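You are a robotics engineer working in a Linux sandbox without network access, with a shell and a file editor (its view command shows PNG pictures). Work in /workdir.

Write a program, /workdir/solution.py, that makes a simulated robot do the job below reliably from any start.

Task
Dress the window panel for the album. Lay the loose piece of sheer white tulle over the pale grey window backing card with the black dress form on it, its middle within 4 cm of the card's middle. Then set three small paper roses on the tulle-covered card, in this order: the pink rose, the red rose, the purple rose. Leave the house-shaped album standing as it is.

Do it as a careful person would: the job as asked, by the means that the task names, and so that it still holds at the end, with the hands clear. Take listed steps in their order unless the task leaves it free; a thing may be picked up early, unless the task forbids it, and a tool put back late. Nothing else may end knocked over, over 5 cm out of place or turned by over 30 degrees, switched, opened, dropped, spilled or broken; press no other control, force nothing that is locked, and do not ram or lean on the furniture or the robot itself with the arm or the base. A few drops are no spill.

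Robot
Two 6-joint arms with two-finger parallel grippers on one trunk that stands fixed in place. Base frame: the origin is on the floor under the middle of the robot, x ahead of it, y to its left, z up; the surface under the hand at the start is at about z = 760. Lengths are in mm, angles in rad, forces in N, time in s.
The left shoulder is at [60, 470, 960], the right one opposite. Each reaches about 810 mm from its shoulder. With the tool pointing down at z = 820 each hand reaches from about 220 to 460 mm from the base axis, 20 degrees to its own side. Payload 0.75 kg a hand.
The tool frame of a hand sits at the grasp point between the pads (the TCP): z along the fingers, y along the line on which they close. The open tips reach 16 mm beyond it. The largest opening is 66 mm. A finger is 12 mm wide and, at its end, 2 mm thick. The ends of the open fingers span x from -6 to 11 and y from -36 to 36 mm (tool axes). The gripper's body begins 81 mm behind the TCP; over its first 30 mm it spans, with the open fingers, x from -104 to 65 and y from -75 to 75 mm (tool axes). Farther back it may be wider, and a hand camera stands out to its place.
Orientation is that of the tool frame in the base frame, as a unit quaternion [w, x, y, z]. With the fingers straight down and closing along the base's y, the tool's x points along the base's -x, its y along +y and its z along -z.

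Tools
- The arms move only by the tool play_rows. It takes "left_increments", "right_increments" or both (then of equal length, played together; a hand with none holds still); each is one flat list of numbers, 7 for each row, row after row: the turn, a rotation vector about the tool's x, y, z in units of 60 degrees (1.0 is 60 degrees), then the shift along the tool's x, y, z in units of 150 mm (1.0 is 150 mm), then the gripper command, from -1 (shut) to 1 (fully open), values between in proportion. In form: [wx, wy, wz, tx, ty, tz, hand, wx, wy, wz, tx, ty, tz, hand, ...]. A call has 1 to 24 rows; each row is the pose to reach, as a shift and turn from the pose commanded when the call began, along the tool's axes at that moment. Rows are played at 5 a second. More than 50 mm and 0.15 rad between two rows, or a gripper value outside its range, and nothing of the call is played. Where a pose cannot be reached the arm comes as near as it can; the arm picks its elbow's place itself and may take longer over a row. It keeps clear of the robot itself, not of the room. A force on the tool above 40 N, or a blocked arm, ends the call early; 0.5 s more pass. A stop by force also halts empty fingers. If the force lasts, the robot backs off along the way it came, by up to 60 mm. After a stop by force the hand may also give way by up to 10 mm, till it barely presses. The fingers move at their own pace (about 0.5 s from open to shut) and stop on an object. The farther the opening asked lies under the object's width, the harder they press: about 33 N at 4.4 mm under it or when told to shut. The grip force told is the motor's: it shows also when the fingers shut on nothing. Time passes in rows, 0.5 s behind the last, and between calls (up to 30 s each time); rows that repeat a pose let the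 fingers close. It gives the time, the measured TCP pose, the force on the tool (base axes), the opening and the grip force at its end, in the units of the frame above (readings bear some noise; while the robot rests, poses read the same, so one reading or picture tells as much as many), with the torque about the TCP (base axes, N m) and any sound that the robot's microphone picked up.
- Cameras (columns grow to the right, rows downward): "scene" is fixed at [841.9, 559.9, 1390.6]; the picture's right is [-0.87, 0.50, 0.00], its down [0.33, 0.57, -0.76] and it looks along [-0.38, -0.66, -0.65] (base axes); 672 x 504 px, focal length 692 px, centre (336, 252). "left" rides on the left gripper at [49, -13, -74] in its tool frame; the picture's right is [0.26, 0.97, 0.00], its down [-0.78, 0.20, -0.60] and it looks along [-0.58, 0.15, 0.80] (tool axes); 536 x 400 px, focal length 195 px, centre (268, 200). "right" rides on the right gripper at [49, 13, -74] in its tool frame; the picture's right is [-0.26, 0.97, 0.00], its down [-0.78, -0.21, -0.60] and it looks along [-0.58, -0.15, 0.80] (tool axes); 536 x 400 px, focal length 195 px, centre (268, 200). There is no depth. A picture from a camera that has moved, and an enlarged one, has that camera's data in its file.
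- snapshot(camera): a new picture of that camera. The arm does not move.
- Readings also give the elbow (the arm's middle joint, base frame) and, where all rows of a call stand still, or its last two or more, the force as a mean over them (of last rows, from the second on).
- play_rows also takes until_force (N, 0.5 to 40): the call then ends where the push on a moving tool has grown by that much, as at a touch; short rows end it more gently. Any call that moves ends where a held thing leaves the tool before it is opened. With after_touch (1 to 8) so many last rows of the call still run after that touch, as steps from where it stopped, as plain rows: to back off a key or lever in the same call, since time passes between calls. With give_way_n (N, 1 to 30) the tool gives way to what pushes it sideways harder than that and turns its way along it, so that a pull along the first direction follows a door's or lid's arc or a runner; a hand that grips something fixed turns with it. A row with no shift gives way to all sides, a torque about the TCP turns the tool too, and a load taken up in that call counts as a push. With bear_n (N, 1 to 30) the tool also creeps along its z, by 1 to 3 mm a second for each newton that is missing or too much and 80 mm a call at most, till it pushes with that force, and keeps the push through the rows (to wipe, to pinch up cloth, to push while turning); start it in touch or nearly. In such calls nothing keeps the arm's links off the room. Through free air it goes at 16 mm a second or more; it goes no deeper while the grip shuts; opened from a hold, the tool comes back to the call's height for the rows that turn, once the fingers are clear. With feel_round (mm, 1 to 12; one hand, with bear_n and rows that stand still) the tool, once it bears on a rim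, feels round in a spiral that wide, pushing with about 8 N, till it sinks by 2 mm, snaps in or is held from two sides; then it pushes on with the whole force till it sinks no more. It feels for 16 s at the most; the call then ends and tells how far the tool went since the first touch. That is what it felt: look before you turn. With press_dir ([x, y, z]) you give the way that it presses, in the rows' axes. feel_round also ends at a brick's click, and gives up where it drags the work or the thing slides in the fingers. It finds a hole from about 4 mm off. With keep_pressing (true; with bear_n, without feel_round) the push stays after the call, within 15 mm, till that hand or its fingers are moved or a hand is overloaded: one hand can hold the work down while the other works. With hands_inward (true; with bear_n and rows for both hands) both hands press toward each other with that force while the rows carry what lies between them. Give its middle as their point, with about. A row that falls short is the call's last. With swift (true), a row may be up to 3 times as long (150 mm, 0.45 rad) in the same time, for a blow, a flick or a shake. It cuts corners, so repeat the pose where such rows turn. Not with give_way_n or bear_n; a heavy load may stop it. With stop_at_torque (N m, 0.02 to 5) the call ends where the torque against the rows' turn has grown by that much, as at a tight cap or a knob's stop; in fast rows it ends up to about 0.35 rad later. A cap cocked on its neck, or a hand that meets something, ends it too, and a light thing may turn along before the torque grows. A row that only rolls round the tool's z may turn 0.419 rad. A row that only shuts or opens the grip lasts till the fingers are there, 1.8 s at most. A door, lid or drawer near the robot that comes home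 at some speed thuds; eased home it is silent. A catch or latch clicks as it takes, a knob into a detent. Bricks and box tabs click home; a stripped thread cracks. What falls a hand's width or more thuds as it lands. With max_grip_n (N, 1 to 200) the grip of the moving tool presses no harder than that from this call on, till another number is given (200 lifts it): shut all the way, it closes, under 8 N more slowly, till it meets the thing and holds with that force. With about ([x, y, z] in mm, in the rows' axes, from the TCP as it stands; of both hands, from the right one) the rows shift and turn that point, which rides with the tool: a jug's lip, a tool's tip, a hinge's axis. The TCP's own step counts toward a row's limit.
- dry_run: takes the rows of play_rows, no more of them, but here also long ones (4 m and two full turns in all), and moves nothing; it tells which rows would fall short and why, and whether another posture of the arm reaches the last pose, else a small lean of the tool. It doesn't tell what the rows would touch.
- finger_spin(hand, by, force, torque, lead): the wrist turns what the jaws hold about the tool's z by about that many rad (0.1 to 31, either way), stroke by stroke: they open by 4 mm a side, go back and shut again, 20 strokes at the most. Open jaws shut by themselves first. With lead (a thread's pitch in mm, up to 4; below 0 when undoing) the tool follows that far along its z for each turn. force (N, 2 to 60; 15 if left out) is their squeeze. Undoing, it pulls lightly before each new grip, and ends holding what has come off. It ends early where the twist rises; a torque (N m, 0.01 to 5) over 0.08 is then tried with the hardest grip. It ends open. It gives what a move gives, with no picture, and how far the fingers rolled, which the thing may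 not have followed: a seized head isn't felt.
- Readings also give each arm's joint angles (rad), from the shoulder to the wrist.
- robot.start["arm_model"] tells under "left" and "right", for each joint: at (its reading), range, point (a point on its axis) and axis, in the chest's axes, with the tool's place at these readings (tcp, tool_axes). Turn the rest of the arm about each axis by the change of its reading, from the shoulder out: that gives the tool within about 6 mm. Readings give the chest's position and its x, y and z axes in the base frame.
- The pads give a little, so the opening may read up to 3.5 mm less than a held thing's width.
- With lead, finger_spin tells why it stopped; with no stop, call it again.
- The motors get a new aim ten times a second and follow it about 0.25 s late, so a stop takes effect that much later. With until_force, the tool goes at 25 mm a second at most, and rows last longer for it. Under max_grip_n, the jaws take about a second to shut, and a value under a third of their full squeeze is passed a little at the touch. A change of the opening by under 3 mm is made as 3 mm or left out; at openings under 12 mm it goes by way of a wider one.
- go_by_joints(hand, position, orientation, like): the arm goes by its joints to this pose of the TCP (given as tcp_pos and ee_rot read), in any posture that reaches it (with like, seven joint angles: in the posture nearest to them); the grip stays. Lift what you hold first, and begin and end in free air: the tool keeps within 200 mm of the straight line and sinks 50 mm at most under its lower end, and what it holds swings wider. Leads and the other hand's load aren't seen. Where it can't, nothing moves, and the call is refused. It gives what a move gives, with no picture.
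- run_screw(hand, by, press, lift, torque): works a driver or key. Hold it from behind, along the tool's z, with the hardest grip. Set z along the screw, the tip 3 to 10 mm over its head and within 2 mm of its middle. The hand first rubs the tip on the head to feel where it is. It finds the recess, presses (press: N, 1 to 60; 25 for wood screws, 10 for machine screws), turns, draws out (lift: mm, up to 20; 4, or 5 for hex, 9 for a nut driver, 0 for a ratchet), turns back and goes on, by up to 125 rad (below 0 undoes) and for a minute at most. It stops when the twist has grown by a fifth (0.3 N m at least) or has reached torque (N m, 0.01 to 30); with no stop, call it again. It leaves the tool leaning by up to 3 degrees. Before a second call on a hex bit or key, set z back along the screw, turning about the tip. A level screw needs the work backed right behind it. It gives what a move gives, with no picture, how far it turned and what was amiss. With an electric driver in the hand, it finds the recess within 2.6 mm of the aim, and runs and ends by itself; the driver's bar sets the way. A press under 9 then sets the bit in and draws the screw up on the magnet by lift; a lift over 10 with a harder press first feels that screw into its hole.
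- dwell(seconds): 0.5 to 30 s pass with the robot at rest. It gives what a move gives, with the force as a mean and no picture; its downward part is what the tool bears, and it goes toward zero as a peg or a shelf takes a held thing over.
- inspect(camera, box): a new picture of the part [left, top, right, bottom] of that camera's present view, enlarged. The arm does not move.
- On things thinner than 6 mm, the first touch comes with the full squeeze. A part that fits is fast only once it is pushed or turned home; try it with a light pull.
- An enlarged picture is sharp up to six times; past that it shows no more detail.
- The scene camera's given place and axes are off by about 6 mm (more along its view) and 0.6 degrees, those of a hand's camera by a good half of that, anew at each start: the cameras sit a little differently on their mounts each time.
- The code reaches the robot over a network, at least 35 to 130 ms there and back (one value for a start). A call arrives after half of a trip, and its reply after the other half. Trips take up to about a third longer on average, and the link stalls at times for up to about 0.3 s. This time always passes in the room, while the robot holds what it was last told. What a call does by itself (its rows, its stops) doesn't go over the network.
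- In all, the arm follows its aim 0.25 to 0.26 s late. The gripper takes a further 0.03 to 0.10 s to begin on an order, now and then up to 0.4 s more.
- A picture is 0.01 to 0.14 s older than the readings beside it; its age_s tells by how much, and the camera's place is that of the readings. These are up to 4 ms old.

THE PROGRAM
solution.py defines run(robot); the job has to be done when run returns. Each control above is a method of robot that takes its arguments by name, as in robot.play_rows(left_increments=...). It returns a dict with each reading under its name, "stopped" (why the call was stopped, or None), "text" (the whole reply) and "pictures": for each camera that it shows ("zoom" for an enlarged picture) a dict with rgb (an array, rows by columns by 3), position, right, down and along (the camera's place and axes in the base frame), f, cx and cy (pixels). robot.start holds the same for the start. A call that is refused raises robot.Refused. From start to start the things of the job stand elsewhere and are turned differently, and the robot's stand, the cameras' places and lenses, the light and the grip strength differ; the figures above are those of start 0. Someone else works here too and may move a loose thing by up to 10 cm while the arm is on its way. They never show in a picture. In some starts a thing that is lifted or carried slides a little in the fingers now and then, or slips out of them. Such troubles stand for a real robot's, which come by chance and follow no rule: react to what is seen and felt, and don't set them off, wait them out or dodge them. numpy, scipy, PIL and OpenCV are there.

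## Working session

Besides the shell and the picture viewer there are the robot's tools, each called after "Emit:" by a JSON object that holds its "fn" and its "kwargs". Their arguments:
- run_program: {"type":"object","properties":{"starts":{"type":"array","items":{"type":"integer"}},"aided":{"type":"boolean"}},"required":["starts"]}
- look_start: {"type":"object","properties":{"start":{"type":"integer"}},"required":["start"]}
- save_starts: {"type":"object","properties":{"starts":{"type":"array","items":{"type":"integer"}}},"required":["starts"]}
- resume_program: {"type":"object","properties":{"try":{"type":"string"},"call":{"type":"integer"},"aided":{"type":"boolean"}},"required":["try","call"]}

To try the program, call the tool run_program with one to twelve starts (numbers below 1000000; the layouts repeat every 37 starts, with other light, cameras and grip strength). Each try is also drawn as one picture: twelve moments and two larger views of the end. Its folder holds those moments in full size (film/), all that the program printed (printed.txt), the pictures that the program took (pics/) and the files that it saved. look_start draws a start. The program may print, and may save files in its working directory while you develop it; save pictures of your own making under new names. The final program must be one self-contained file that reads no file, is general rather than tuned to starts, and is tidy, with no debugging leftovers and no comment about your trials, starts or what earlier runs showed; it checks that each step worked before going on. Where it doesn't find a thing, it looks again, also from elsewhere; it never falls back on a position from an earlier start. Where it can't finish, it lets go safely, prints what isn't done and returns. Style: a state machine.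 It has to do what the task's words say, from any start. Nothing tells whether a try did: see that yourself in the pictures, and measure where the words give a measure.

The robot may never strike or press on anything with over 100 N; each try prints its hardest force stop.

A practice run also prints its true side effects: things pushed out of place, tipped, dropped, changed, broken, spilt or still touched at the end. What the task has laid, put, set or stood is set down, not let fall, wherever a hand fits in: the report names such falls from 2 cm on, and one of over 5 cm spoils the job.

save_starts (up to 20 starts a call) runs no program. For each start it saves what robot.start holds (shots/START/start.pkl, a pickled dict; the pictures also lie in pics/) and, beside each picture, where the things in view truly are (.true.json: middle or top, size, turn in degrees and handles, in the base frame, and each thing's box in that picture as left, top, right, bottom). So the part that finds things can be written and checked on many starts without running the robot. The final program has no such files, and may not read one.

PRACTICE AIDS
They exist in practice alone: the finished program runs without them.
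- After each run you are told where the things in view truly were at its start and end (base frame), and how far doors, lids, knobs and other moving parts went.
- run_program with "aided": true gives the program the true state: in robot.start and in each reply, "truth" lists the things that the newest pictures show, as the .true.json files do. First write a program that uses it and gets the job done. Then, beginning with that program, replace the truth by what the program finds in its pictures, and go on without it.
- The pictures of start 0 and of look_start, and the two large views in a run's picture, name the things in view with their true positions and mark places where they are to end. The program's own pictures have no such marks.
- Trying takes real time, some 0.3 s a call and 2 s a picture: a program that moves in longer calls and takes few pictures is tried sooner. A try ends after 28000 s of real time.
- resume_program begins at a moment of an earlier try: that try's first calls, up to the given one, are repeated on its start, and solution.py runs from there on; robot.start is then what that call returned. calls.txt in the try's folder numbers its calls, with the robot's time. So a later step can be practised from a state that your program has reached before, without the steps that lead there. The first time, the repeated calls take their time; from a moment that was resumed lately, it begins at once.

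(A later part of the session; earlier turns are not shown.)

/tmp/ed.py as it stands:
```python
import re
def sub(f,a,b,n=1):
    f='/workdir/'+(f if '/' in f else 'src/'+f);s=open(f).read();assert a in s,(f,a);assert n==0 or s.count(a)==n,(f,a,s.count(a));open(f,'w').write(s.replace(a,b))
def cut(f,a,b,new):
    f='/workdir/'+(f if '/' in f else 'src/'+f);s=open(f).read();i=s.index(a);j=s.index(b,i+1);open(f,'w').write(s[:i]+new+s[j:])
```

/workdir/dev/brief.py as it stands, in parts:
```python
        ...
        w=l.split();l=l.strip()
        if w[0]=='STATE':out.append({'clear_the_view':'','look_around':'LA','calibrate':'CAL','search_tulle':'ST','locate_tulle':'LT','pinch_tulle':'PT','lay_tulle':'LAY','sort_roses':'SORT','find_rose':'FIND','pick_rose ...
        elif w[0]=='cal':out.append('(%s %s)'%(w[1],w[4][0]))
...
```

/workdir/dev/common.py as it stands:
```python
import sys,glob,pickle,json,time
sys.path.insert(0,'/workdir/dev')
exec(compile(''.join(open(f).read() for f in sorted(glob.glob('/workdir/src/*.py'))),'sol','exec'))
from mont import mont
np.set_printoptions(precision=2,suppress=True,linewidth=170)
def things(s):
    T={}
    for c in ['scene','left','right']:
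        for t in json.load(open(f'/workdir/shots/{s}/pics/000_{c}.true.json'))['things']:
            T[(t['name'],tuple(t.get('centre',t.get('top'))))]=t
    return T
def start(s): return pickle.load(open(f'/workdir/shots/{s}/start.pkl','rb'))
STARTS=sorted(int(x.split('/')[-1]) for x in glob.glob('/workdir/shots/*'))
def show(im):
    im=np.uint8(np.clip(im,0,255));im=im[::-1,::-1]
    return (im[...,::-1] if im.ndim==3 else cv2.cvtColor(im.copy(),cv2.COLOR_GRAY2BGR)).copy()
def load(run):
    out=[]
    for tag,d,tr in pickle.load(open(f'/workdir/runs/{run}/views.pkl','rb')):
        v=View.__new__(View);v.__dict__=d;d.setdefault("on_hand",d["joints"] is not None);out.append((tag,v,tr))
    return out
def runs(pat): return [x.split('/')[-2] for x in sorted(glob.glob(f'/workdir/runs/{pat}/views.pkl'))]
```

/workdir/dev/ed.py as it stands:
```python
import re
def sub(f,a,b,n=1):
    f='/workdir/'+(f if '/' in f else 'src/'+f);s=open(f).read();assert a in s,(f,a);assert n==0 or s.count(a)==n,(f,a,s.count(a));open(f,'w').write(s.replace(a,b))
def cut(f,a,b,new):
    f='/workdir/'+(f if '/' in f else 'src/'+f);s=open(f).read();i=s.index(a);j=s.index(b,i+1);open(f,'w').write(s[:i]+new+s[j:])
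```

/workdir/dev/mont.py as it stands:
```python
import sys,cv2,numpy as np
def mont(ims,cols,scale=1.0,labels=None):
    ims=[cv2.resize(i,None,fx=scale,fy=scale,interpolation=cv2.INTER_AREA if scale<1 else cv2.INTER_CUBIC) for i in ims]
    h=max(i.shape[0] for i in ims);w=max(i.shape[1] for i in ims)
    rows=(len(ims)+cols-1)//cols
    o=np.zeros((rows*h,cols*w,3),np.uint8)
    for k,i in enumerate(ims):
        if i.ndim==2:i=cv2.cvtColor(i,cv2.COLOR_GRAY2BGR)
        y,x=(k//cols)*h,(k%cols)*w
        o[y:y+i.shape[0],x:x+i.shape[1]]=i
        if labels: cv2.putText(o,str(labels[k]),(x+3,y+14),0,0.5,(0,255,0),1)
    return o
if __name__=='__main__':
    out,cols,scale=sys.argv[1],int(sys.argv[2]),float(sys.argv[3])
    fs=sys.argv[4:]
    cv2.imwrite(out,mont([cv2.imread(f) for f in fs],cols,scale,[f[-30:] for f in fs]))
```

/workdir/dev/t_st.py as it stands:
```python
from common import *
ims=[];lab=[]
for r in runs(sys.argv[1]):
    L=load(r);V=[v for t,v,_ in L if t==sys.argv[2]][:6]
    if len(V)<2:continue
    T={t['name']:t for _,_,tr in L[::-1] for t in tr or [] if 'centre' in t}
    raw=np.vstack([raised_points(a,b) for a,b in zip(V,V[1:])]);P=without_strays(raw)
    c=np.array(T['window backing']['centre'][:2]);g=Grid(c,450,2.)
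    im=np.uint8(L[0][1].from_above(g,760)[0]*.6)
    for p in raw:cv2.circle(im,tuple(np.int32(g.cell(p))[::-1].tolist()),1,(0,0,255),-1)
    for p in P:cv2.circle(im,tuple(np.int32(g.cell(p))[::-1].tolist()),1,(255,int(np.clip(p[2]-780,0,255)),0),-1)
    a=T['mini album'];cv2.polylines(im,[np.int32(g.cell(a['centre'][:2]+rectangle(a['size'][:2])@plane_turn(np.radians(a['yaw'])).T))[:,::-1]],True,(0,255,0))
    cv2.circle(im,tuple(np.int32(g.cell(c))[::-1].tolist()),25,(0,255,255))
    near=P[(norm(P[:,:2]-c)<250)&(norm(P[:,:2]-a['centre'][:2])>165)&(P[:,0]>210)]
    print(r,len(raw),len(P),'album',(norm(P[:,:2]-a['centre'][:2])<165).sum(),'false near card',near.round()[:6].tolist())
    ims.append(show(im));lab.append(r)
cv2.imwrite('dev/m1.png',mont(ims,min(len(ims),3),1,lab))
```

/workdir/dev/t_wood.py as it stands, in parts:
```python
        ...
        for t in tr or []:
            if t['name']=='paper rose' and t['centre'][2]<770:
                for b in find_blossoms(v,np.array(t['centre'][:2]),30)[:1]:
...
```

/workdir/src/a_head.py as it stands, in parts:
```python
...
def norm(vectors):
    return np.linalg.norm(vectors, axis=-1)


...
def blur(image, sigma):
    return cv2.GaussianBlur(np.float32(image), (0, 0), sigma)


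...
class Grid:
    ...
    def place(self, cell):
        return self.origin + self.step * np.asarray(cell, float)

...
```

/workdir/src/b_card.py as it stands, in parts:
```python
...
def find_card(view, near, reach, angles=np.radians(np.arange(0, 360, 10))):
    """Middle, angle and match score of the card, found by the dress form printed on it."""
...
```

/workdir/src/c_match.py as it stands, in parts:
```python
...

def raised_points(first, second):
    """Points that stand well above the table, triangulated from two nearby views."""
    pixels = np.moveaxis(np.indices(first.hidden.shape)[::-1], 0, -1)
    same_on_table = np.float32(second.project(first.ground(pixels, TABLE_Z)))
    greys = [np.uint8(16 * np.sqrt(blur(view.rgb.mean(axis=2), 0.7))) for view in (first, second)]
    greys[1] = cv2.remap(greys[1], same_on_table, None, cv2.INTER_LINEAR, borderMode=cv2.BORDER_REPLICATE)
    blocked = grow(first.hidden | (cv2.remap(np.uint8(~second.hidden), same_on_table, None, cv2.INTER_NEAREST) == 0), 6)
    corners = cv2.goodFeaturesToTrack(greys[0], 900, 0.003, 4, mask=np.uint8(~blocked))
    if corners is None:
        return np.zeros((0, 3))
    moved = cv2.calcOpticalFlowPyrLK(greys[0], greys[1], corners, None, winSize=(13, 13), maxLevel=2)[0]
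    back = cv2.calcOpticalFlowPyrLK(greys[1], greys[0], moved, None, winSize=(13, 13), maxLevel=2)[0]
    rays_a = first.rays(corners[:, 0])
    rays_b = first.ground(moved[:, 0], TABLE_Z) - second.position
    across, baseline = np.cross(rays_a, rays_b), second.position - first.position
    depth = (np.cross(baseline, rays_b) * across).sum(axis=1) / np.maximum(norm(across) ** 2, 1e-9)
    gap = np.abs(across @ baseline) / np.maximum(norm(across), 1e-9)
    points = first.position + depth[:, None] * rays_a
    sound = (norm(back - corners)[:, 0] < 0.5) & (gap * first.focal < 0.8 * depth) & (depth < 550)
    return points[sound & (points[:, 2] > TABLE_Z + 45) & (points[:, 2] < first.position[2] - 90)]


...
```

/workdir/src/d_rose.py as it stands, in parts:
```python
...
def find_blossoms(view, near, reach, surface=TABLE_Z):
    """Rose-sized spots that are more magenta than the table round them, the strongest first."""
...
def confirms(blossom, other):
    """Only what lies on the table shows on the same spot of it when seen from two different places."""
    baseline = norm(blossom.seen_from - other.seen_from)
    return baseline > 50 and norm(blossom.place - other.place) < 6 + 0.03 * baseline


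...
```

View /workdir/dev/m1.png

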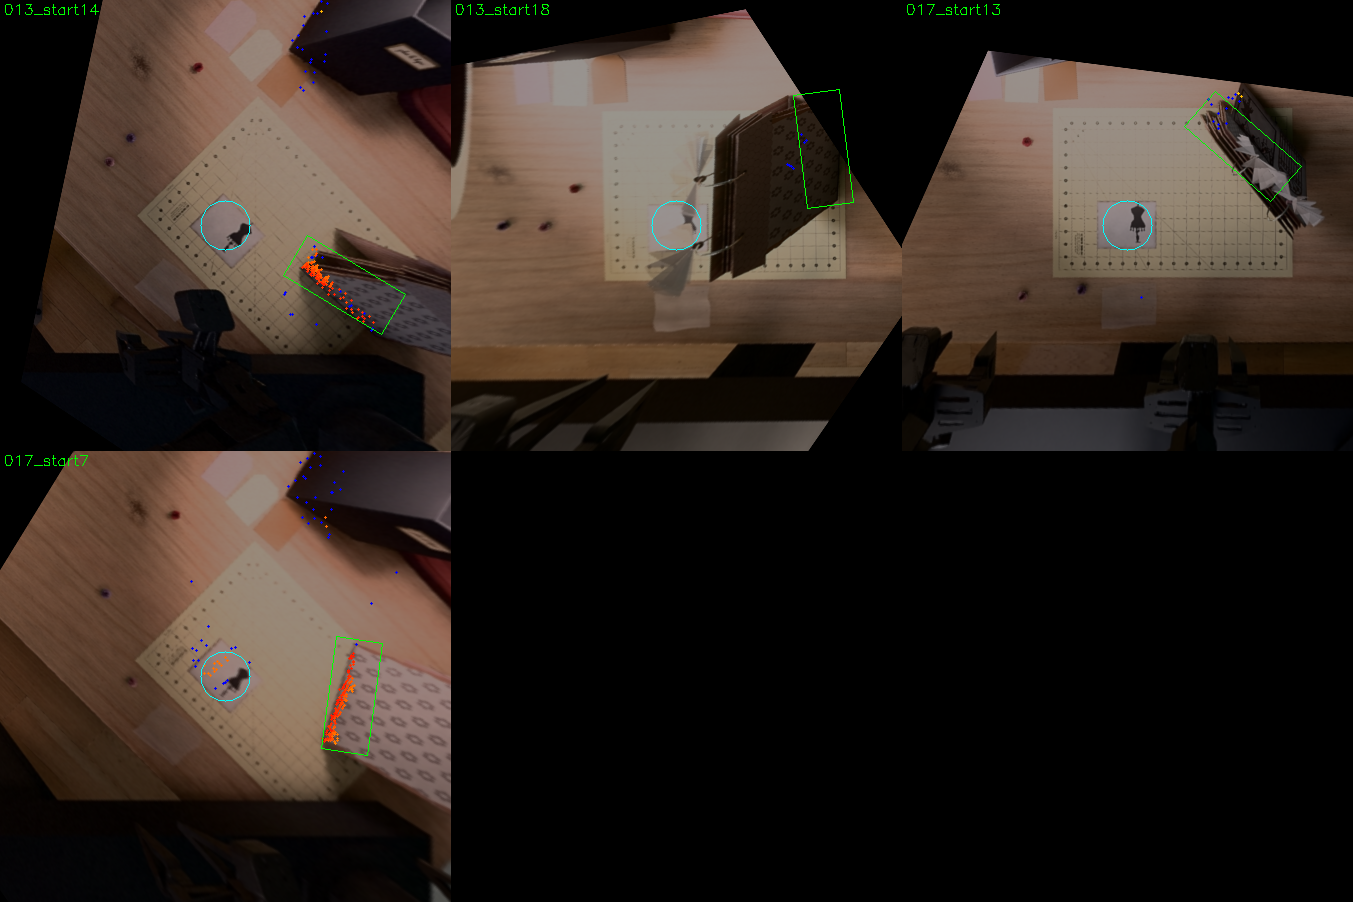

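```bash
cd /workdir && cat > /tmp/e3.py <<'EOF'
import sys;sys.path.insert(0,'/workdir/dev')
from ed import *
sub('c_match.py','def raised_points','''def likeness(first, second):
    """The local correlation of two pictures, at the best of some small shifts."""
    first, second = (np.float32(grey) - blur(grey, 4) for grey in (first, second))
    shifted = (np.roll(second, (rows, cols), (0, 1)) for rows in range(-2, 3) for cols in range(-2, 3))
    return np.max([blur(first * other, 4) / np.sqrt(blur(first ** 2, 4) * blur(other ** 2, 4) + 1e-3) for other in shifted], axis=0)


def raised_points''')
sub('c_match.py','''    corners = cv2.goodFeaturesToTrack(greys[0], 900, 0.003, 4, mask=np.uint8(~blocked))''','''    corners = cv2.goodFeaturesToTrack(greys[0], 900, 0.003, 3, mask=np.uint8(~blocked & (likeness(*greys) < 0.8)))''')
EOF
python /tmp/e3.py; python dev/t_st.py '01[37]_start[17]*' look_around
cat > dev/t_rs.py <<'EOF'
from common import *
for r in runs(sys.argv[1]):
    L=load(r);V=[(t,v) for t,v,_ in L if t in('look_around','pan','cal','calibrate','search_tulle_z','scene')]
    tr0=[tr for _,_,tr in L if tr and sum(t['name']=='paper rose' for t in tr)==3][0]
    tc=[t for _,_,tr in L for t in tr or [] if t['name']=='window backing' and 'centre' in t][0]['centre'][:2]
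    card=find_card([v for t,v in V if t[:3]=='cal'][1],np.array(tc),60);off=card.middle-tc
    R=np.array([t['centre'][:2] for t in tr0 if t['name']=='paper rose'])+off
    t0=time.time();B=[(i,b) for i,(t,v) in enumerate(V) for b in find_blossoms(v,card.middle,520)]
    print(r,'%.1fs'%(time.time()-t0))
    for p in R:print('   ',p.round(),' '.join('%s:%.2f/%.2f/%.0f'%(i if V[i][1].on_hand else 'S',b.strength,b.warmth,norm(b.place-p)) for i,b in B if norm(b.place-p)<25).replace('0.','.'))
    F=[b for i,b in B if norm(R-b.place).min()>=25]
    print('    false',len(F),'confirmed',[(b.place.round().tolist(),round(float(b.strength),2)) for b in F if any(confirms(b,o) for o in F)][:6])
EOF
python dev/t_rs.py '01[37]*'
```

```text
013_start14 215 200 album 195 false near card []
013_start18 11 6 album 6 false near card []
017_start13 15 2 album 2 false near card []
017_start7 248 226 album 220 false near card []
013_start14 2.1s
    [543. -81.] 0:.15/.22/1 1:.16/.28/1 2:.17/.25/1 3:.21/.26/1 4:.36/.26/2 8:.18/.27/1 11:.17/.35/2 S:.33/.45/1
    [ 731. -255.] 0:.38/.79/1 1:.19/.65/1 2:.13/.60/2 3:.12/.55/1 5:.45/.83/1 6:.16/.61/0 7:.19/.64/1 10:.11/.54/3 S:.59/1.17/1
    [ 591. -123.] 0:.27/.04/1 1:.18/.03/1 2:.18/.06/1 4:.38/-.13/2 6:.29/-.01/1 8:.24/.02/0 10:.23/.06/0 11:.19/.01/2 S:.40/.07/1
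    false 39 confirmed [([672.0, -670.0], 0.37), ([636.0, -697.0], 0.26), ([526.0, -804.0], 0.21), ([566.0, -763.0], 0.18), ([600.0, -730.0], 0.15), ([407.0, -723.0], 0.13)]
013_start18 1.6s
    [498. 287.] 0:.18/.48/2 1:.23/.57/2 2:.23/.55/2 9:.30/.68/3
    [574. 226.] 0:.35/1.03/2 1:.34/1.05/1 2:.45/1.18/1 3:.53/1.26/2 6:.54/1.22/2 7:.52/1.14/2 8:.57/1.32/2 9:.45/1.16/2 12:.51/1.22/2
    [501. 368.] 0:.29/.36/1 1:.34/.23/2 2:.40/.19/2
    false 5 confirmed []
013_start5 2.6s
    [434. 253.] 0:.30/.55/1 1:.28/.49/1 2:.32/.53/0 S:.34/.51/1
    [509. 132.] 0:.57/1.38/1 1:.53/1.40/1 2:.55/1.46/0 3:.60/1.44/1 4:.62/1.41/0 6:.72/1.38/0 7:.68/1.41/0 8:.72/1.34/1 9:.56/1.27/1 12:.72/1.33/1 S:.80/1.40/0
    [250. 208.] S:.54/.01/2
    false 30 confirmed [([897.0, -175.0], 0.13), ([906.0, -182.0], 0.11), ([498.0, -412.0], 0.11), ([509.0, -474.0], 0.1), ([486.0, -414.0], 0.18), ([497.0, -450.0], 0.17)]
017_start13 1.8s
    [330. 229.] 0:.30/.43/1
    [637. 220.] 0:.23/.69/2 1:.24/.68/1 2:.25/.77/1 3:.35/.83/1 6:.31/.83/2 7:.34/.81/1 8:.28/.88/2 12:.31/.85/2 S:.42/.92/1
    [343. 112.] 3:.43/-.04/1 4:.45/.03/1 5:.39/-.01/1
    false 15 confirmed [([903.0, -183.0], 0.13), ([916.0, -42.0], 0.18), ([917.0, -38.0], 0.16), ([905.0, -195.0], 0.11), ([914.0, -33.0], 0.2), ([899.0, -191.0], 0.14)]
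017_start5 2.3s
    [435. 254.] 0:.30/.54/1 1:.30/.53/0 2:.32/.54/0 S:.35/.51/1
    [510. 133.] 0:.58/1.37/1 1:.55/1.37/1 2:.57/1.42/0 3:.61/1.47/0 4:.63/1.37/1 6:.70/1.39/0 7:.70/1.44/0 8:.73/1.37/1 9:.57/1.29/1 12:.73/1.35/0 S:.80/1.41/0
    [251. 209.] S:.54/.01/1
    false 36 confirmed [([896.0, -251.0], 0.11), ([540.0, -255.0], 0.17), ([534.0, -238.0], 0.14), ([893.0, -249.0], 0.1), ([893.0, -248.0], 0.14), ([526.0, -229.0], 0.21)]
017_start6 2.8s
    [409. 132.] 0:.33/.31/1 1:.34/.32/1 2:.33/.28/1 3:.34/.31/1 S:.41/.32/1
    [627.  90.] 1:.21/.76/1 2:.22/.73/0 3:.31/.83/1 4:.41/.96/1 6:.41/.92/1 7:.43/.85/2 8:.38/.95/1 9:.28/.91/1 12:.37/.97/1 S:.49/.96/1
    [411. 279.] 0:.45/-.06/1 1:.38/-.08/1 2:.44/-.11/1 S:.53/-.19/1
    false 84 confirmed [([909.0, -267.0], 0.21), ([897.0, -253.0], 0.13), ([931.0, -287.0], 0.1), ([535.0, -218.0], 0.14), ([906.0, -208.0], 0.14), ([905.0, -258.0], 0.14)]
017_start7 1.4s
    [ 409. -125.] 0:.28/.45/3 1:.27/.40/2 2:.33/.40/2 6:.32/.38/2 7:.34/.39/2 8:.33/.48/3 9:.20/.51/3 10:.32/.50/6 S:.25/.60/1
    [ 741. -211.] 0:.32/.94/4 2:.13/.69/1 4:.30/.91/3 5:.54/1.12/3 6:.24/.86/2 7:.21/.81/3 9:.29/.92/4 10:.10/.63/4 12:.11/.68/2 S:.45/1.27/2
    [585. -73.] 0:.15/.14/5 1:.20/.17/2 3:.37/.12/2 8:.23/.15/4 11:.14/.22/6 12:.23/.20/3 S:.32/.23/2
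    false 23 confirmed [([691.0, -662.0], 0.17), ([650.0, -684.0], 0.15), ([597.0, -739.0], 0.28), ([688.0, -665.0], 0.25), ([690.0, -665.0], 0.2), ([689.0, -666.0], 0.17)]
```

```bash
cd /workdir; ls; ls src dev; wc -l src/*; cat src/a_head.py src/b_card.py
```

```text
__pycache__
dev
pics
runs
shots
solution.py
src
start0
dev:
005_start0.png
005_start37.png
an1.py
an2.py
an3.py
an4.py
brief.py
build.sh
common.py
devlog.py
e1.py
e2.py
e3.py
e4.py
e5.py
e6.py
e_prep.py
ed.py
lg.py
lib0.py
m1.png
m2.png
mont.py
old_g_arm.py
poses11.pkl
poses15.pkl
poses21.pkl
sol_013.py
summ.py
t_alb.py
t_card.py
t_gauge.py
t_h.py
t_lag.py
t_lead.py
t_model.py
t_plat.py
t_reg.py
t_rose0.py
t_rose1.py
t_rose2.py
t_rs.py
t_st.py
t_tips.py
t_tul0.py
t_tul1.py
t_tul2.py
t_tul3.py
t_v.py
t_veil.py
t_wood.py
v.py
x.sh
x1.py

src:
a_head.py
b_card.py
c_match.py
d_rose.py
e_tulle.py
f_kin.py
g_arm.py
h_eyes.py
i_plan.py
j_job.py
  132 src/a_head.py
   74 src/b_card.py
   86 src/c_match.py
   73 src/d_rose.py
   57 src/e_tulle.py
   45 src/f_kin.py
  148 src/g_arm.py
  156 src/h_eyes.py
  102 src/i_plan.py
  437 src/j_job.py
 1310 total
"""Dress the window panel: lay the tulle over the card, then set the pink, red and purple roses on it."""
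from collections import Counter, namedtuple
from copy import copy
from itertools import compress

import cv2
import numpy as np
from scipy.spatial import cKDTree
from scipy.spatial.transform import Rotation

TABLE_Z = 760.0
CARD_Z = TABLE_Z + 3.0
CARD_SIZE = np.array([92.0, 116.0])
TULLE_SIZE = np.array([82.0, 108.0])
ROSE_WIDTH = 20.5
ROSE_Z = 5.5
ROSE_ORDER = ("pink", "red", "purple")
FULL_OPENING = 66.0


# ---------------------------------------------------------------- geometry

def turn(vector):
    return Rotation.from_rotvec(vector).as_matrix()


def turn_vector(matrix):
    return Rotation.from_matrix(matrix).as_rotvec()


def plane_turn(angle):
    return np.array([[np.cos(angle), -np.sin(angle)], [np.sin(angle), np.cos(angle)]])


def wrap(angle):
    return (angle + np.pi) % (2 * np.pi) - np.pi


def norm(vectors):
    return np.linalg.norm(vectors, axis=-1)


def toward(angle):
    return np.array([np.cos(angle), np.sin(angle)])


def bearing(origin, target):
    return np.arctan2(target[1] - origin[1], target[0] - origin[0])


def at_height(xy, z):
    xy = np.asarray(xy, float)[..., :2]
    return np.concatenate([xy, np.full(xy.shape[:-1] + (1,), float(z))], axis=-1)


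def tool_axes(heading, lean):
    """Fingers pointing down and leaning toward the heading, with a level closing line."""
    return turn([0, 0, heading]) @ turn([0, -lean, 0]) @ np.diag([-1.0, 1.0, -1.0])


def blur(image, sigma):
    return cv2.GaussianBlur(np.float32(image), (0, 0), sigma)


def masked_blur(image, mask, sigma):
    weight = np.float32(mask)
    total = np.maximum(blur(weight, sigma), 1e-4)
    if image.ndim == 3:
        weight, total = weight[..., None], total[..., None]
    return blur(image * weight, sigma) / total


def disc(radius):
    size = 2 * int(round(radius)) + 1
    return cv2.getStructuringElement(cv2.MORPH_ELLIPSE, (size, size))


def grow(mask, radius):
    return cv2.dilate(np.uint8(mask), disc(radius)) > 0


class Grid:
    """A square raster on the table: rows run along the base's x, columns along its y."""

    def __init__(self, centre, half, step):
        self.step = step
        self.size = 2 * int(round(half / step)) + 1
        self.origin = np.asarray(centre, float)[:2] - step * (self.size // 2)
        self.xy = self.place(np.moveaxis(np.indices((self.size, self.size)), 0, -1))

    def place(self, cell):
        return self.origin + self.step * np.asarray(cell, float)

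    def cell(self, xy):
        return (np.asarray(xy, float)[..., :2] - self.origin) / self.step


class View:
    """A picture with its camera. `hidden` marks the pixels that show the robot itself."""

    def __init__(self, picture):
        self.rgb = np.ascontiguousarray(picture["rgb"])
        self.position = np.array(picture["position"], float)
        axes = np.array([picture["right"], picture["down"], picture["along"]], float).T
        self.axes = Rotation.from_matrix(axes).as_matrix()
        self.focal = float(picture["f"])
        self.centre = np.array([picture["cx"], picture["cy"]], float) - 0.5
        self.hidden = np.zeros(self.rgb.shape[:2], bool)

    def project(self, points, pose=None):
        position, axes = pose or (self.position, self.axes)
        local = (np.asarray(points, float) - position) @ axes
        return self.centre + self.focal * local[..., :2] / np.maximum(local[..., 2:], 1e-2)

    def rays(self, pixels, axes=None):
        local = at_height((np.asarray(pixels, float) - self.centre) / self.focal, 1.0)
        return local @ (self.axes if axes is None else axes).T

    def ground(self, pixels, z, pose=None):
        position, axes = pose or (self.position, self.axes)
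        rays = self.rays(pixels, axes)
        return position + rays * (z - position[2]) / np.minimum(rays[..., 2:], -1e-3)

    def from_above(self, grid, z):
        """The picture redrawn on the grid: colours, where they are valid, and mm per pixel."""
        pixels = np.float32(np.clip(self.project(at_height(grid.xy, z)), -1e4, 1e4))
        along_x, along_y = (np.gradient(pixels, axis=axis) / grid.step for axis in (0, 1))
        area = np.abs(along_x[..., 0] * along_y[..., 1] - along_x[..., 1] * along_y[..., 0])
        coarseness = np.maximum(norm(along_x), norm(along_y)) / np.maximum(area, 1e-6)
        colours = cv2.remap(blur(self.rgb, 0.6), pixels, None, cv2.INTER_LINEAR)
        valid = cv2.remap(np.uint8(~self.hidden) * 255, pixels, None, cv2.INTER_LINEAR) == 255
        return colours, valid, coarseness


# ---------------------------------------------------------------- finding the card

CARD_MATCH = 0.8
FORM_OFFSET = -22.7
FORM_PROFILE = [(46, 1.1), (37, 1.3), (31, 12.5), (28, 13.5), (22, 10), (15, 7), (10, 8), (3, 12.5),
                (-5, 14), (-8, 14), (-8.1, 2.2), (-33, 2.2), (-33.1, 5), (-35, 5)]

Sheet = namedtuple("Sheet", "middle angle score")


def depth_inside(places, sheet, size):
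    """How far places lie inside the edge of a rectangular sheet; below zero they are outside."""
    return (size / 2 - np.abs((places - sheet.middle) @ plane_turn(sheet.angle))).min(axis=-1)


def ink_on(colours, step):
    """How much darker than the paper round it each place is."""
    grey = colours.mean(axis=2)
    paper = cv2.morphologyEx(grey, cv2.MORPH_CLOSE, disc(20 / step))
    return (paper - grey) / (paper + 20)


def drawn(outline, angle, half, step):
    """A filled outline (mm), turned by the angle, on a raster of the given half size."""
    size = 2 * int(half / step) + 1
    cells = np.asarray(outline, float) @ plane_turn(angle).T / step + size // 2
    canvas = np.zeros((3 * size, 3 * size), np.float32)
    cv2.fillPoly(canvas, [np.int32(np.round((3 * cells[:, ::-1] + 1) * 16))], 1.0, shift=4)
    return cv2.resize(canvas, (size, size), interpolation=cv2.INTER_AREA)


def rectangle(size):
    return np.array([[1, 1], [1, -1], [-1, -1], [-1, 1]]) * np.asarray(size) / 2


def correlate(image, kernel):
    return cv2.filter2D(np.float32(image), -1, np.float32(kernel), borderType=cv2.BORDER_CONSTANT)


def masked_match(image, valid, pattern, window, noise, least_seen):
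    """Normalised correlation with the pattern, over the valid part of its window."""
    weight = np.float32(valid)
    count = np.maximum(correlate(weight, window), 1.0)
    mean_image = correlate(weight * image, window) / count
    mean_pattern = correlate(weight, window * pattern) / count
    cross = correlate(weight * image, window * pattern) / count - mean_image * mean_pattern
    spread_image = np.maximum(correlate(weight * image ** 2, window) / count - mean_image ** 2, 0)
    spread_pattern = np.maximum(correlate(weight, window * pattern ** 2) / count - mean_pattern ** 2, 1e-4)
    score = cross / np.sqrt((spread_image + noise ** 2) * spread_pattern)
    seen = np.minimum(count / window.sum(), correlate(weight, window * pattern) / (window * pattern).sum())
    return np.where(seen > least_seen, score, 0.0)


def find_card(view, near, reach, angles=np.radians(np.arange(0, 360, 10))):
    """Middle, angle and match score of the card, found by the dress form printed on it."""
    form = [(u, FORM_OFFSET + v) for u, v in FORM_PROFILE]
    form += [(u, FORM_OFFSET - v) for u, v in reversed(FORM_PROFILE)]
    surround = rectangle([88, 66]) + [0, FORM_OFFSET + 4]
    best = Sheet(np.asarray(near, float)[:2], 0.0, 0.0)
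    for step, half in ((3.0, reach + 80), (1.0, 110)):
        grid = Grid(best.middle, half, step)
        colours, valid, _ = view.from_above(grid, CARD_Z)
        ink = blur(ink_on(colours, step), 1.0)
        best = best._replace(score=0.0)
        for angle in angles:
            pattern = blur(drawn(form, angle, 75, step), 1.0)
            score = masked_match(ink, valid, pattern, drawn(surround, angle, 75, step), 0.06, 0.55)
            cell = np.unravel_index(score.argmax(), score.shape)
            if score[cell] > best.score:
                best = Sheet(grid.place(cell), wrap(angle), float(score[cell]))
        angles = best.angle + np.radians(np.add.outer([0, 180], np.arange(-7.5, 8, 1.5))).ravel()
    return best
```

```bash
cd /workdir; cat src/j_job.py
```

```text
# ---------------------------------------------------------------- the job

TABLE_MIDDLE = np.array([450.0, 0.0])
LONGEST_REACH = 750.0
ROSE_RANGE = 520.0
LOOK_Z = TABLE_Z + 150
WORK_LEAN = np.radians(27)
PINCH_OPENING = 34.0
PINCH_MARGIN = 8.0
TULLE_MATCH = 0.45
TULLE_HELD = 1.1
TULLE_TOLERANCE = 28.0
ROSE_OPENING = 38.0
ROSE_GRIP = 8.0
ROSE_PITCH = 28.0
MOST_VISITS = 8


class Unfinished(Exception):
    """The job can't go on."""


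class Job:
    """The state machine. Each state is a method that returns the next state, or None when all is done."""

    def __init__(self, robot):
        self.robot = robot
        self.arms = [Arm(robot, side) for side in ("left", "right")]
        self.arm = self.eyes = self.planner = None
        self.lookouts = []
        self.survey = []
        self.card = self.approach = self.overlook = self.bare = None
        self.tulle = self.transfer = self.crease = None
        self.not_tulle = []
        self.empty_pinches = 0
        self.tulle_is_laid = False
        self.roses = {}
        self.roses_set = 0
        self.visits = Counter()

    def run(self):
        state = self.clear_the_view
        try:
            while state is not None:
                self.visits[state, self.roses_set] += 1
                note("STATE", state.__name__)
                if self.visits[state, self.roses_set] > MOST_VISITS:
                    raise Unfinished("the step '%s' keeps failing" % state.__name__.replace("_", " "))
                state = state()
        except (Unfinished, self.robot.Refused) as reason:
            left = ["lay the tulle"] * (not self.tulle_is_laid)
            left += ["set the %s rose" % colour for colour in ROSE_ORDER[self.roses_set:]]
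            print("Not done: %s (%s)." % (", ".join(left), reason))
        self.withdraw()

    def withdraw(self):
        """Set down whatever is still held, and take the hand away."""
        if self.arm is None:
            return
        if self.arm.asked_opening == 0:
            self.arm.lower(self.arm.stance.at(CARD_Z + 5), CARD_Z)
            self.arm.grip(ROSE_OPENING)
        self.planner.travel(Stance(self.arm.linkage.shoulder[:2] + [270, 0], CLEAR_Z, 0.0, 0.0))

    # ---- looking

    def look_at(self, spot, height=LOOK_Z, heading=None, lean=0.0):
        """A hand picture of the spot, as a list that is empty where the hand can't get there."""
        stance = self.planner.viewpoint(spot, height, self.arm.outward(spot) if heading is None else heading, lean)
        return self.look_from(stance) if stance else []

    def look_from(self, stance):
        if not self.planner.travel(stance):
            return []
        if self.arm.asked_opening < FULL_OPENING:
            self.arm.grip(FULL_OPENING)
        return [self.eyes.hand()]

    def zoom_at(self, spot, radius):
        return [self.eyes.zoom(spot, radius)] if self.eyes.scene_is_tied else []

    def pan(self, spot):
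        """Hand pictures from high above, turning from left to right."""
        shoulder, outward = self.arm.linkage.shoulder[:2], self.arm.outward(spot)
        place = shoulder + np.clip(norm(spot - shoulder) - 150, 340, 440) * toward(outward)
        return [view for swing in np.radians([75, 45, 15, -15, -45, -75])
                for view in self.look_from(Stance(place, CLEAR_Z, outward + swing, np.radians(20)))]

    def view_card(self):
        """Pictures of the card, always from the same stance so that they can be compared. Notes where it lies."""
        stance, spot = self.overlook
        views = self.look_from(stance) or self.look_from(stance)
        if not views:
            raise Unfinished("the hand can't get to look at the card")
        views += self.zoom_at(spot, 150)
        seen = [find_card(view, self.card.middle, 120, self.card.angle + np.radians(np.arange(-60, 61, 10))) for view in views]
        note("  card", seen)
        self.card = next((card for card in seen if card.score > CARD_MATCH), self.card)
        return Glance(views, self.card)

    def surface_at(self, place):
        return CARD_Z + 1 if depth_inside(place, self.card, CARD_SIZE) > -5 else TABLE_Z

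    # ---- getting ready

    def clear_the_view(self):
        for arm in self.arms:
            rest(arm)
        scene = View(self.robot.snapshot(camera="scene")["pictures"]["scene"])
        card = find_card(scene, TABLE_MIDDLE, 600)
        self.card = card if card.score > CARD_MATCH else None
        roses = colours_by_table([blossom for blossom in find_blossoms(scene, TABLE_MIDDLE, 620)
                                  if min(arm.distance(blossom.place) for arm in self.arms) < LONGEST_REACH])
        places = [rose.place for rose in roses.values()] + [self.card.middle if self.card else TABLE_MIDDLE]
        note("  first", card, places)
        for arm in sorted(self.arms, key=lambda arm: sum(arm.distance(place) for place in places)):
            self.lookouts += [(arm, places[-1]), (arm, arm.linkage.shoulder[:2] + [400, 0])]
        return self.look_around

    def look_around(self):
        if not self.lookouts:
            raise Unfinished("the card wasn't found")
        if self.arm is not None:
            rest(self.arm)
        self.arm, spot = self.lookouts.pop(0)
        self.eyes, self.planner = Eyes(self.robot, self.arm), Planner(self.arm)
        self.survey = self.pan(spot)
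        views = self.look_at(spot, CLEAR_Z)
        for view in views + self.survey:
            self.card = find_card(view, spot, 300)
            if self.card.score > CARD_MATCH and self.arm.distance(self.card.middle) < LONGEST_REACH:
                return self.calibrate
        return self.look_around

    def calibrate(self):
        high_views = self.survey[2:4] + self.look_at(self.card.middle, CLEAR_Z)
        for view in self.survey:
            self.eyes.tie_by_fingertips(view)
        for view in high_views + [self.eyes.zoom(self.card.middle, 190)]:
            self.card = self.eyes.tie_by_card(view, self.card)
        self.map_tall_things()
        for height, swing, lean in ((140, 0, 10), (110, 40, 15), (100, -40, 20), (85, 0, 35)):
            for view in self.look_at(self.card.middle, TABLE_Z + height, self.approach + np.radians(swing), np.radians(lean)):
                self.eyes.tie_by_fingertips(view)
                self.card = self.eyes.tie_by_card(view, self.card)
        agreeing = self.eyes.tie_by_texture(self.card.middle)
        note("cal", agreeing, len(self.eyes.card_sightings), len(self.eyes.tip_sightings), self.eyes.scene_is_tied, np.degrees(self.eyes.errors[:6]), self.eyes.errors[9:12])
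        if agreeing < 50:
            return self.look_around
        self.map_tall_things()
        stance = self.planner.viewpoint(self.card.middle, LOOK_Z, self.approach, 0.0)
        if stance is None:
            return self.look_around
        self.overlook = stance, self.card.middle
        self.bare = self.view_card()
        return self.search_tulle

    def map_tall_things(self):
        """Note what stands on the table, and the side from which the card is best reached."""
        views = [self.eyes.correct(view) for view in self.survey]
        self.planner.avoid([raised_points(first, second) for first, second in zip(views, views[1:])])
        outward = self.arm.outward(self.card.middle)
        stances = [Stance(self.card.middle, CARD_Z, outward + swing, lean)
                   for swing in np.radians(np.arange(-120, 121, 10)) for lean in WORK_LEAN + np.radians([0, 10, 20])]
        self.approach = min(stances, key=lambda stance: self.planner.cost(stance) + 0.5 * (stance.heading - outward) ** 2
                            + 10 * (stance.lean - WORK_LEAN) ** 2).heading
        note("  tall", self.planner.tall_things.n, "approach", np.degrees(self.approach))

    # ---- the tulle

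    def search_tulle(self):
        views = (self.survey or self.pan(self.card.middle)) + [self.eyes.scene()]
        self.survey = []
        grid = Grid(self.card.middle, 380, 2.0)
        possible = (self.arm.distance(grid.xy) < LONGEST_REACH) & (grid.xy[..., 0] > STAND_CORNER[0])
        for place in self.not_tulle:
            possible &= norm(grid.xy - place) > 30
        self.tulle = fit_tulle(outline_evidence(views, grid, self.card), grid, possible - 1.0)
        note("  tulle?", self.tulle)
        return self.locate_tulle

    def locate_tulle(self):
        expected = self.tulle.middle
        grid = Grid(expected, 190, 1.5)
        from_card = norm(expected - self.card.middle)
        evidence = 0.0
        if from_card < 135:
            evidence += change_evidence(self.bare, self.view_card(), grid) * (norm(grid.xy - self.bare.card.middle) < 115)
        if from_card > 70:
            evidence += outline_evidence(self.look_at(expected) + self.zoom_at(expected, 150), grid, self.card)
        seen = fit_tulle(evidence, grid, -0.1 * np.tanh(norm(grid.xy - expected) / 40))
        note("  tulle", seen, "expected", expected, "off card", norm(seen.middle - self.card.middle))
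        if seen.score < TULLE_MATCH:
            self.not_tulle.append(expected)
            return self.search_tulle
        self.tulle = seen
        self.tulle_is_laid = norm(seen.middle - self.card.middle) < TULLE_TOLERANCE
        return self.sort_roses if self.tulle_is_laid else self.pinch_tulle

    def plan_tulle(self, opening):
        """Pinch it by a long edge, so that the crease stays away from its middle, and lay it square on the card."""
        plans = []
        twist = wrap(2 * (self.card.angle - self.tulle.angle)) / 2
        for side in self.tulle.angle + np.radians([0, 180]):
            offset = (TULLE_SIZE[0] / 2 - PINCH_MARGIN - opening / 2) * toward(side)
            for heading in side + np.radians([-90, 90]):
                takes = [(30 * (lean - WORK_LEAN) ** 2, Stance(self.tulle.middle + offset, TABLE_Z, heading, lean))
                         for lean in np.radians(np.arange(7, 46, 4))]
                lays = [(4 * skew ** 2, Stance(self.card.middle + plane_turn(twist + skew) @ offset, CARD_Z, heading + twist + skew, lean))
                        for lean in np.radians(np.arange(7, 48, 4)) for skew in np.radians(np.arange(-90, 91, 10))]
                pair = self.planner.best_pair(takes, lays, lambda take, lay: 10 * (take.lean - lay.lean) ** 2)
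                if pair:
                    trailing = -2 * np.cos(side - bearing(self.tulle.middle, self.card.middle))
                    plans.append((sum(map(self.planner.cost, pair)) + 4 * (pair[1].heading - heading - twist) ** 2 + trailing, pair))
        if not plans:
            raise Unfinished("the tulle is out of reach")
        return min(plans, key=lambda plan: plan[0])[1]

    def pinch_tulle(self):
        opening = PINCH_OPENING + 4 * min(self.empty_pinches, 4)
        take, lay = self.plan_tulle(opening)
        self.arm.grip(opening)
        if not self.planner.travel(take.at(TABLE_Z + 24)):
            return self.locate_tulle
        if norm(self.tulle.middle - self.card.middle) > 130:
            grid = Grid(self.tulle.middle, 190, 2.0)
            evidence = outline_evidence([self.eyes.hand()] + self.zoom_at(self.tulle.middle, 150), grid, self.card)
            seen = fit_tulle(evidence, grid, -0.2 * (norm(grid.xy - self.tulle.middle) > 8))
            note("  still", seen)
            if norm(seen.middle - self.tulle.middle) > 8:
                self.tulle = seen if seen.score > TULLE_MATCH - 0.2 else self.tulle
                return self.locate_tulle
        self.transfer = take, lay
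        self.arm.lower(take.at(TABLE_Z - 8), self.surface_at(take.place))
        self.arm.grip(0)
        note("  pinch", self.arm.opening, self.arm.stance.height)
        if self.arm.move(take.at(CARRY_Z), pace=8) and self.arm.opening > TULLE_HELD:
            return self.lay_tulle
        self.empty_pinches += 1
        self.release_tulle(take)
        return self.locate_tulle

    def lay_tulle(self):
        take, lay = self.transfer
        carried = self.arm.move(lay.at(CARRY_Z), pace=12)
        self.release_tulle(lay if carried else self.arm.stance)
        hand = self.arm.stance
        self.tulle = self.tulle._replace(middle=hand.place + plane_turn(hand.heading - take.heading) @ (self.tulle.middle - take.place))
        self.crease = bearing(self.tulle.middle, hand.place)
        return self.locate_tulle

    def release_tulle(self, stance):
        surface = self.surface_at(stance.place)
        self.arm.lower(stance.at(surface + 3), surface)
        self.arm.grip(PINCH_OPENING + 8)
        self.arm.move(stance.at(TABLE_Z + 60), pace=10)

    # ---- the roses

    @property
    def colour(self):
        return ROSE_ORDER[self.roses_set]

    @property
    def rose(self):
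        return self.roses[self.colour]

    @property
    def set_roses(self):
        return [self.roses[colour] for colour in ROSE_ORDER[:self.roses_set]]

    def note_rose(self, colour, place):
        self.roses[colour] = self.roses[colour]._replace(place=place)

    def recognise(self, colour, blossoms, leeway):
        """The blossom that is this rose: the one on its known place, else the nearest one of its shade, else None."""
        rose = self.roses[colour]
        blossoms = sorted(blossoms, key=lambda blossom: norm(blossom.place - rose.place))
        if blossoms and norm(blossoms[0].place - rose.place) < leeway:
            return blossoms[0]
        others = [other for other in self.roses.values() if other is not rose]
        for blossom in blossoms:
            unlike = abs(blossom.warmth - rose.warmth)
            if unlike < 0.6 and all(norm(blossom.place - other.place) > 12 and unlike < abs(blossom.warmth - other.warmth) + 0.1
                                    for other in others):
                return blossom
        return None

    def scan_for_roses(self, *spots):
        """Look over the table, at these spots first. After each picture, yield the blossoms that lie on the table."""
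        earlier = find_blossoms(self.eyes.scene(), self.card.middle, ROSE_RANGE)
        hints = [*spots, *(blossom.place for blossom in earlier[:3])]
        raster = self.card.middle + np.array([(x, y) for x in (-180, 20, 220) for y in (-400, -200, 0, 200, 400)])
        raster = sorted(raster, key=lambda spot: norm(spot - hints[0]) if hints else self.arm.distance(spot))
        for spot in [spot for spot in hints + raster if self.arm.distance(spot) < LONGEST_REACH]:
            for swing in (0.0, 0.6):
                views = self.look_at(spot, CLEAR_Z, self.arm.outward(spot) + swing, swing / 2)
                seen = [blossom for view in views for blossom in find_blossoms(view, spot, 260)]
                sure = [any(confirms(blossom, other) for other in earlier) for blossom in seen]
                note("  rose?", spot, [b[:4] for b in seen[:4]], sure)
                yield list(compress(seen, sure))
                earlier += seen
                if all(sure):
                    break
                spot = seen[sure.index(False)].place

    def sort_roses(self):
        found = []
        for blossoms in self.scan_for_roses():
            found = blossoms + [old for old in found if all(norm(old.place - new.place) > 14 for new in blossoms)]
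            self.roses = colours_by_rank(found)
            if self.roses:
                return self.pick_rose
        self.roses = colours_by_table(found)
        return self.pick_rose

    def find_rose(self):
        for blossoms in self.scan_for_roses(self.rose.place):
            seen = self.recognise(self.colour, blossoms, 12)
            if seen:
                self.note_rose(self.colour, seen.place)
                return self.pick_rose
        raise Unfinished("the %s rose is lost" % self.colour)

    def rose_spot(self):
        """The roses stand in a row beside the crease, where card and tulle overlap. It is filled from its far end."""
        across = toward(self.tulle.angle if self.crease is None else self.crease)
        along = plane_turn(np.pi / 2) @ across
        along *= 1 if along @ toward(self.approach) > 0 else -1
        middle = (self.card.middle + self.tulle.middle) / 2
        spots = [middle + aside * across + step * ROSE_PITCH * along for aside in (-12, 6, -26) for step in (1, 0, -1)]
        return max(spots, key=lambda spot: min([ROSE_WIDTH + 2] + [norm(spot - rose.place) for rose in self.set_roses]))

    def plan_rose(self):
        def round_rose(place, height, heading, lean):
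            return Stance(place + 7 * np.sin(lean) * toward(heading), height, heading, lean)

        def crowding(stance):
            fingers = stance.place + np.outer([-1, 1], toward(stance.heading + np.pi / 2)) * (ROSE_OPENING / 2 + 2)
            return sum((max(0, 21 - norm(fingers - other.place).min()) / 3) ** 2
                       for other in self.roses.values() if other is not self.rose)

        leans = np.radians(np.arange(7, 48, 4))
        takes = [round_rose(self.rose.place, self.surface_at(self.rose.place) + 1, heading, lean)
                 for heading in np.radians(np.arange(0, 360, 15)) for lean in leans]
        puts = [round_rose(self.rose_spot(), CARD_Z, self.approach + swing, lean)
                for swing in np.radians(np.arange(-30, 31, 10)) for lean in leans[2:]]
        pair = self.planner.best_pair(
            [(crowding(take), take) for take in takes],
            [(crowding(put) + 3 * (put.heading - self.approach) ** 2 + 20 * (put.lean - WORK_LEAN) ** 2, put) for put in puts],
            lambda take, put: 12 * (take.lean - put.lean) ** 2 + 0.1 * wrap(take.heading - put.heading) ** 2)
        if pair is None:
            raise Unfinished("the %s rose is out of reach" % self.colour)
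        return pair

    def on_panel(self, place):
        return depth_inside(place, self.card, CARD_SIZE) > 8 and depth_inside(place, self.tulle, TULLE_SIZE) > 4

    def pick_rose(self):
        if self.colour not in self.roses:
            raise Unfinished("the %s rose wasn't found" % self.colour)
        take, put = self.plan_rose()
        self.arm.grip(ROSE_OPENING)
        for height, tolerance in ((70, 20), (22, 5)):
            if not self.planner.travel(take.at(take.height + height)):
                return self.find_rose
            expected = self.rose.place
            seen = self.recognise(self.colour, find_blossoms(self.eyes.hand(), expected, 130, self.surface_at(expected)), 12)
            note("  rose", height, expected, seen and seen[:4])
            if not seen:
                return self.find_rose
            self.note_rose(self.colour, seen.place)
            if self.on_panel(seen.place):
                return self.check_roses
            if norm(seen.place - expected) > tolerance:
                return self.pick_rose
            take = take._replace(place=take.place + seen.place - expected)
        self.transfer = take, put
        if self.arm.lower(take, take.height - 1):
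            self.close_on_rose()
        if self.arm.move(take.at(CARRY_Z), pace=8) and self.holds_rose():
            return self.set_rose
        return self.pick_rose

    def close_on_rose(self):
        """Shut gently; where the fingertips rub on the table, ease them off it."""
        for _ in range(5):
            self.arm.grip(0, ROSE_GRIP)
            note("  grip", self.arm.opening, self.arm.stance.height)
            if self.arm.opening < ROSE_WIDTH + 1.5:
                return
            self.arm.ease(2.0)

    def holds_rose(self):
        return ROSE_WIDTH - 14 < self.arm.opening < ROSE_WIDTH + 3

    def set_rose(self):
        """The rose is let go just over the tulle, which would shoot out from under it if it were pressed."""
        take, put = self.transfer
        hang = 11 * abs(np.sin(put.lean - take.lean))
        arrived = self.arm.move(put.at(CARRY_Z), pace=18) and self.holds_rose()
        if arrived or self.holds_rose():
            self.arm.lower((put if arrived else self.arm.stance).at(CARD_Z + 6 + hang), CARD_Z + 1)
        note("  release", self.arm.opening, self.arm.stance.height, peek())
        self.note_rose(self.colour, self.arm.stance.place)
        self.arm.grip(ROSE_WIDTH + 9)
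        self.arm.move(self.arm.stance.at(TABLE_Z + 55), pace=8)
        return self.check_roses if arrived else self.pick_rose

    def check_roses(self):
        """The newest rose and those before it have to be seen on the tulle-covered card."""
        sightings = [find_blossoms(view, self.card.middle, 130, CARD_Z + 1) for view in self.view_card().views]
        for self.roses_set in range(self.roses_set + 1):
            seen = next(filter(None, (self.recognise(self.colour, blossoms, 13) for blossoms in sightings)), None)
            note("  check", self.rose.place, seen and seen[:4])
            if not seen:
                return self.find_rose
            self.note_rose(self.colour, seen.place)
            if not self.on_panel(seen.place):
                return self.pick_rose
        self.roses_set += 1
        return self.pick_rose if self.roses_set < len(ROSE_ORDER) else self.check_tulle

    def check_tulle(self):
        grid = Grid(self.card.middle, 115, 1.5)
        seen = fit_tulle(change_evidence(self.bare, self.view_card(), grid), grid, -0.1 * np.tanh(norm(grid.xy - self.tulle.middle) / 40))
        note("  tulle", seen, "off card", norm(seen.middle - self.card.middle))
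        self.tulle_is_laid = seen.score > TULLE_MATCH and norm(seen.middle - self.card.middle) < 40
        if not self.tulle_is_laid:
            raise Unfinished("the tulle has shifted under the roses")
        return None


def run(robot):
    Job(robot).run()
```

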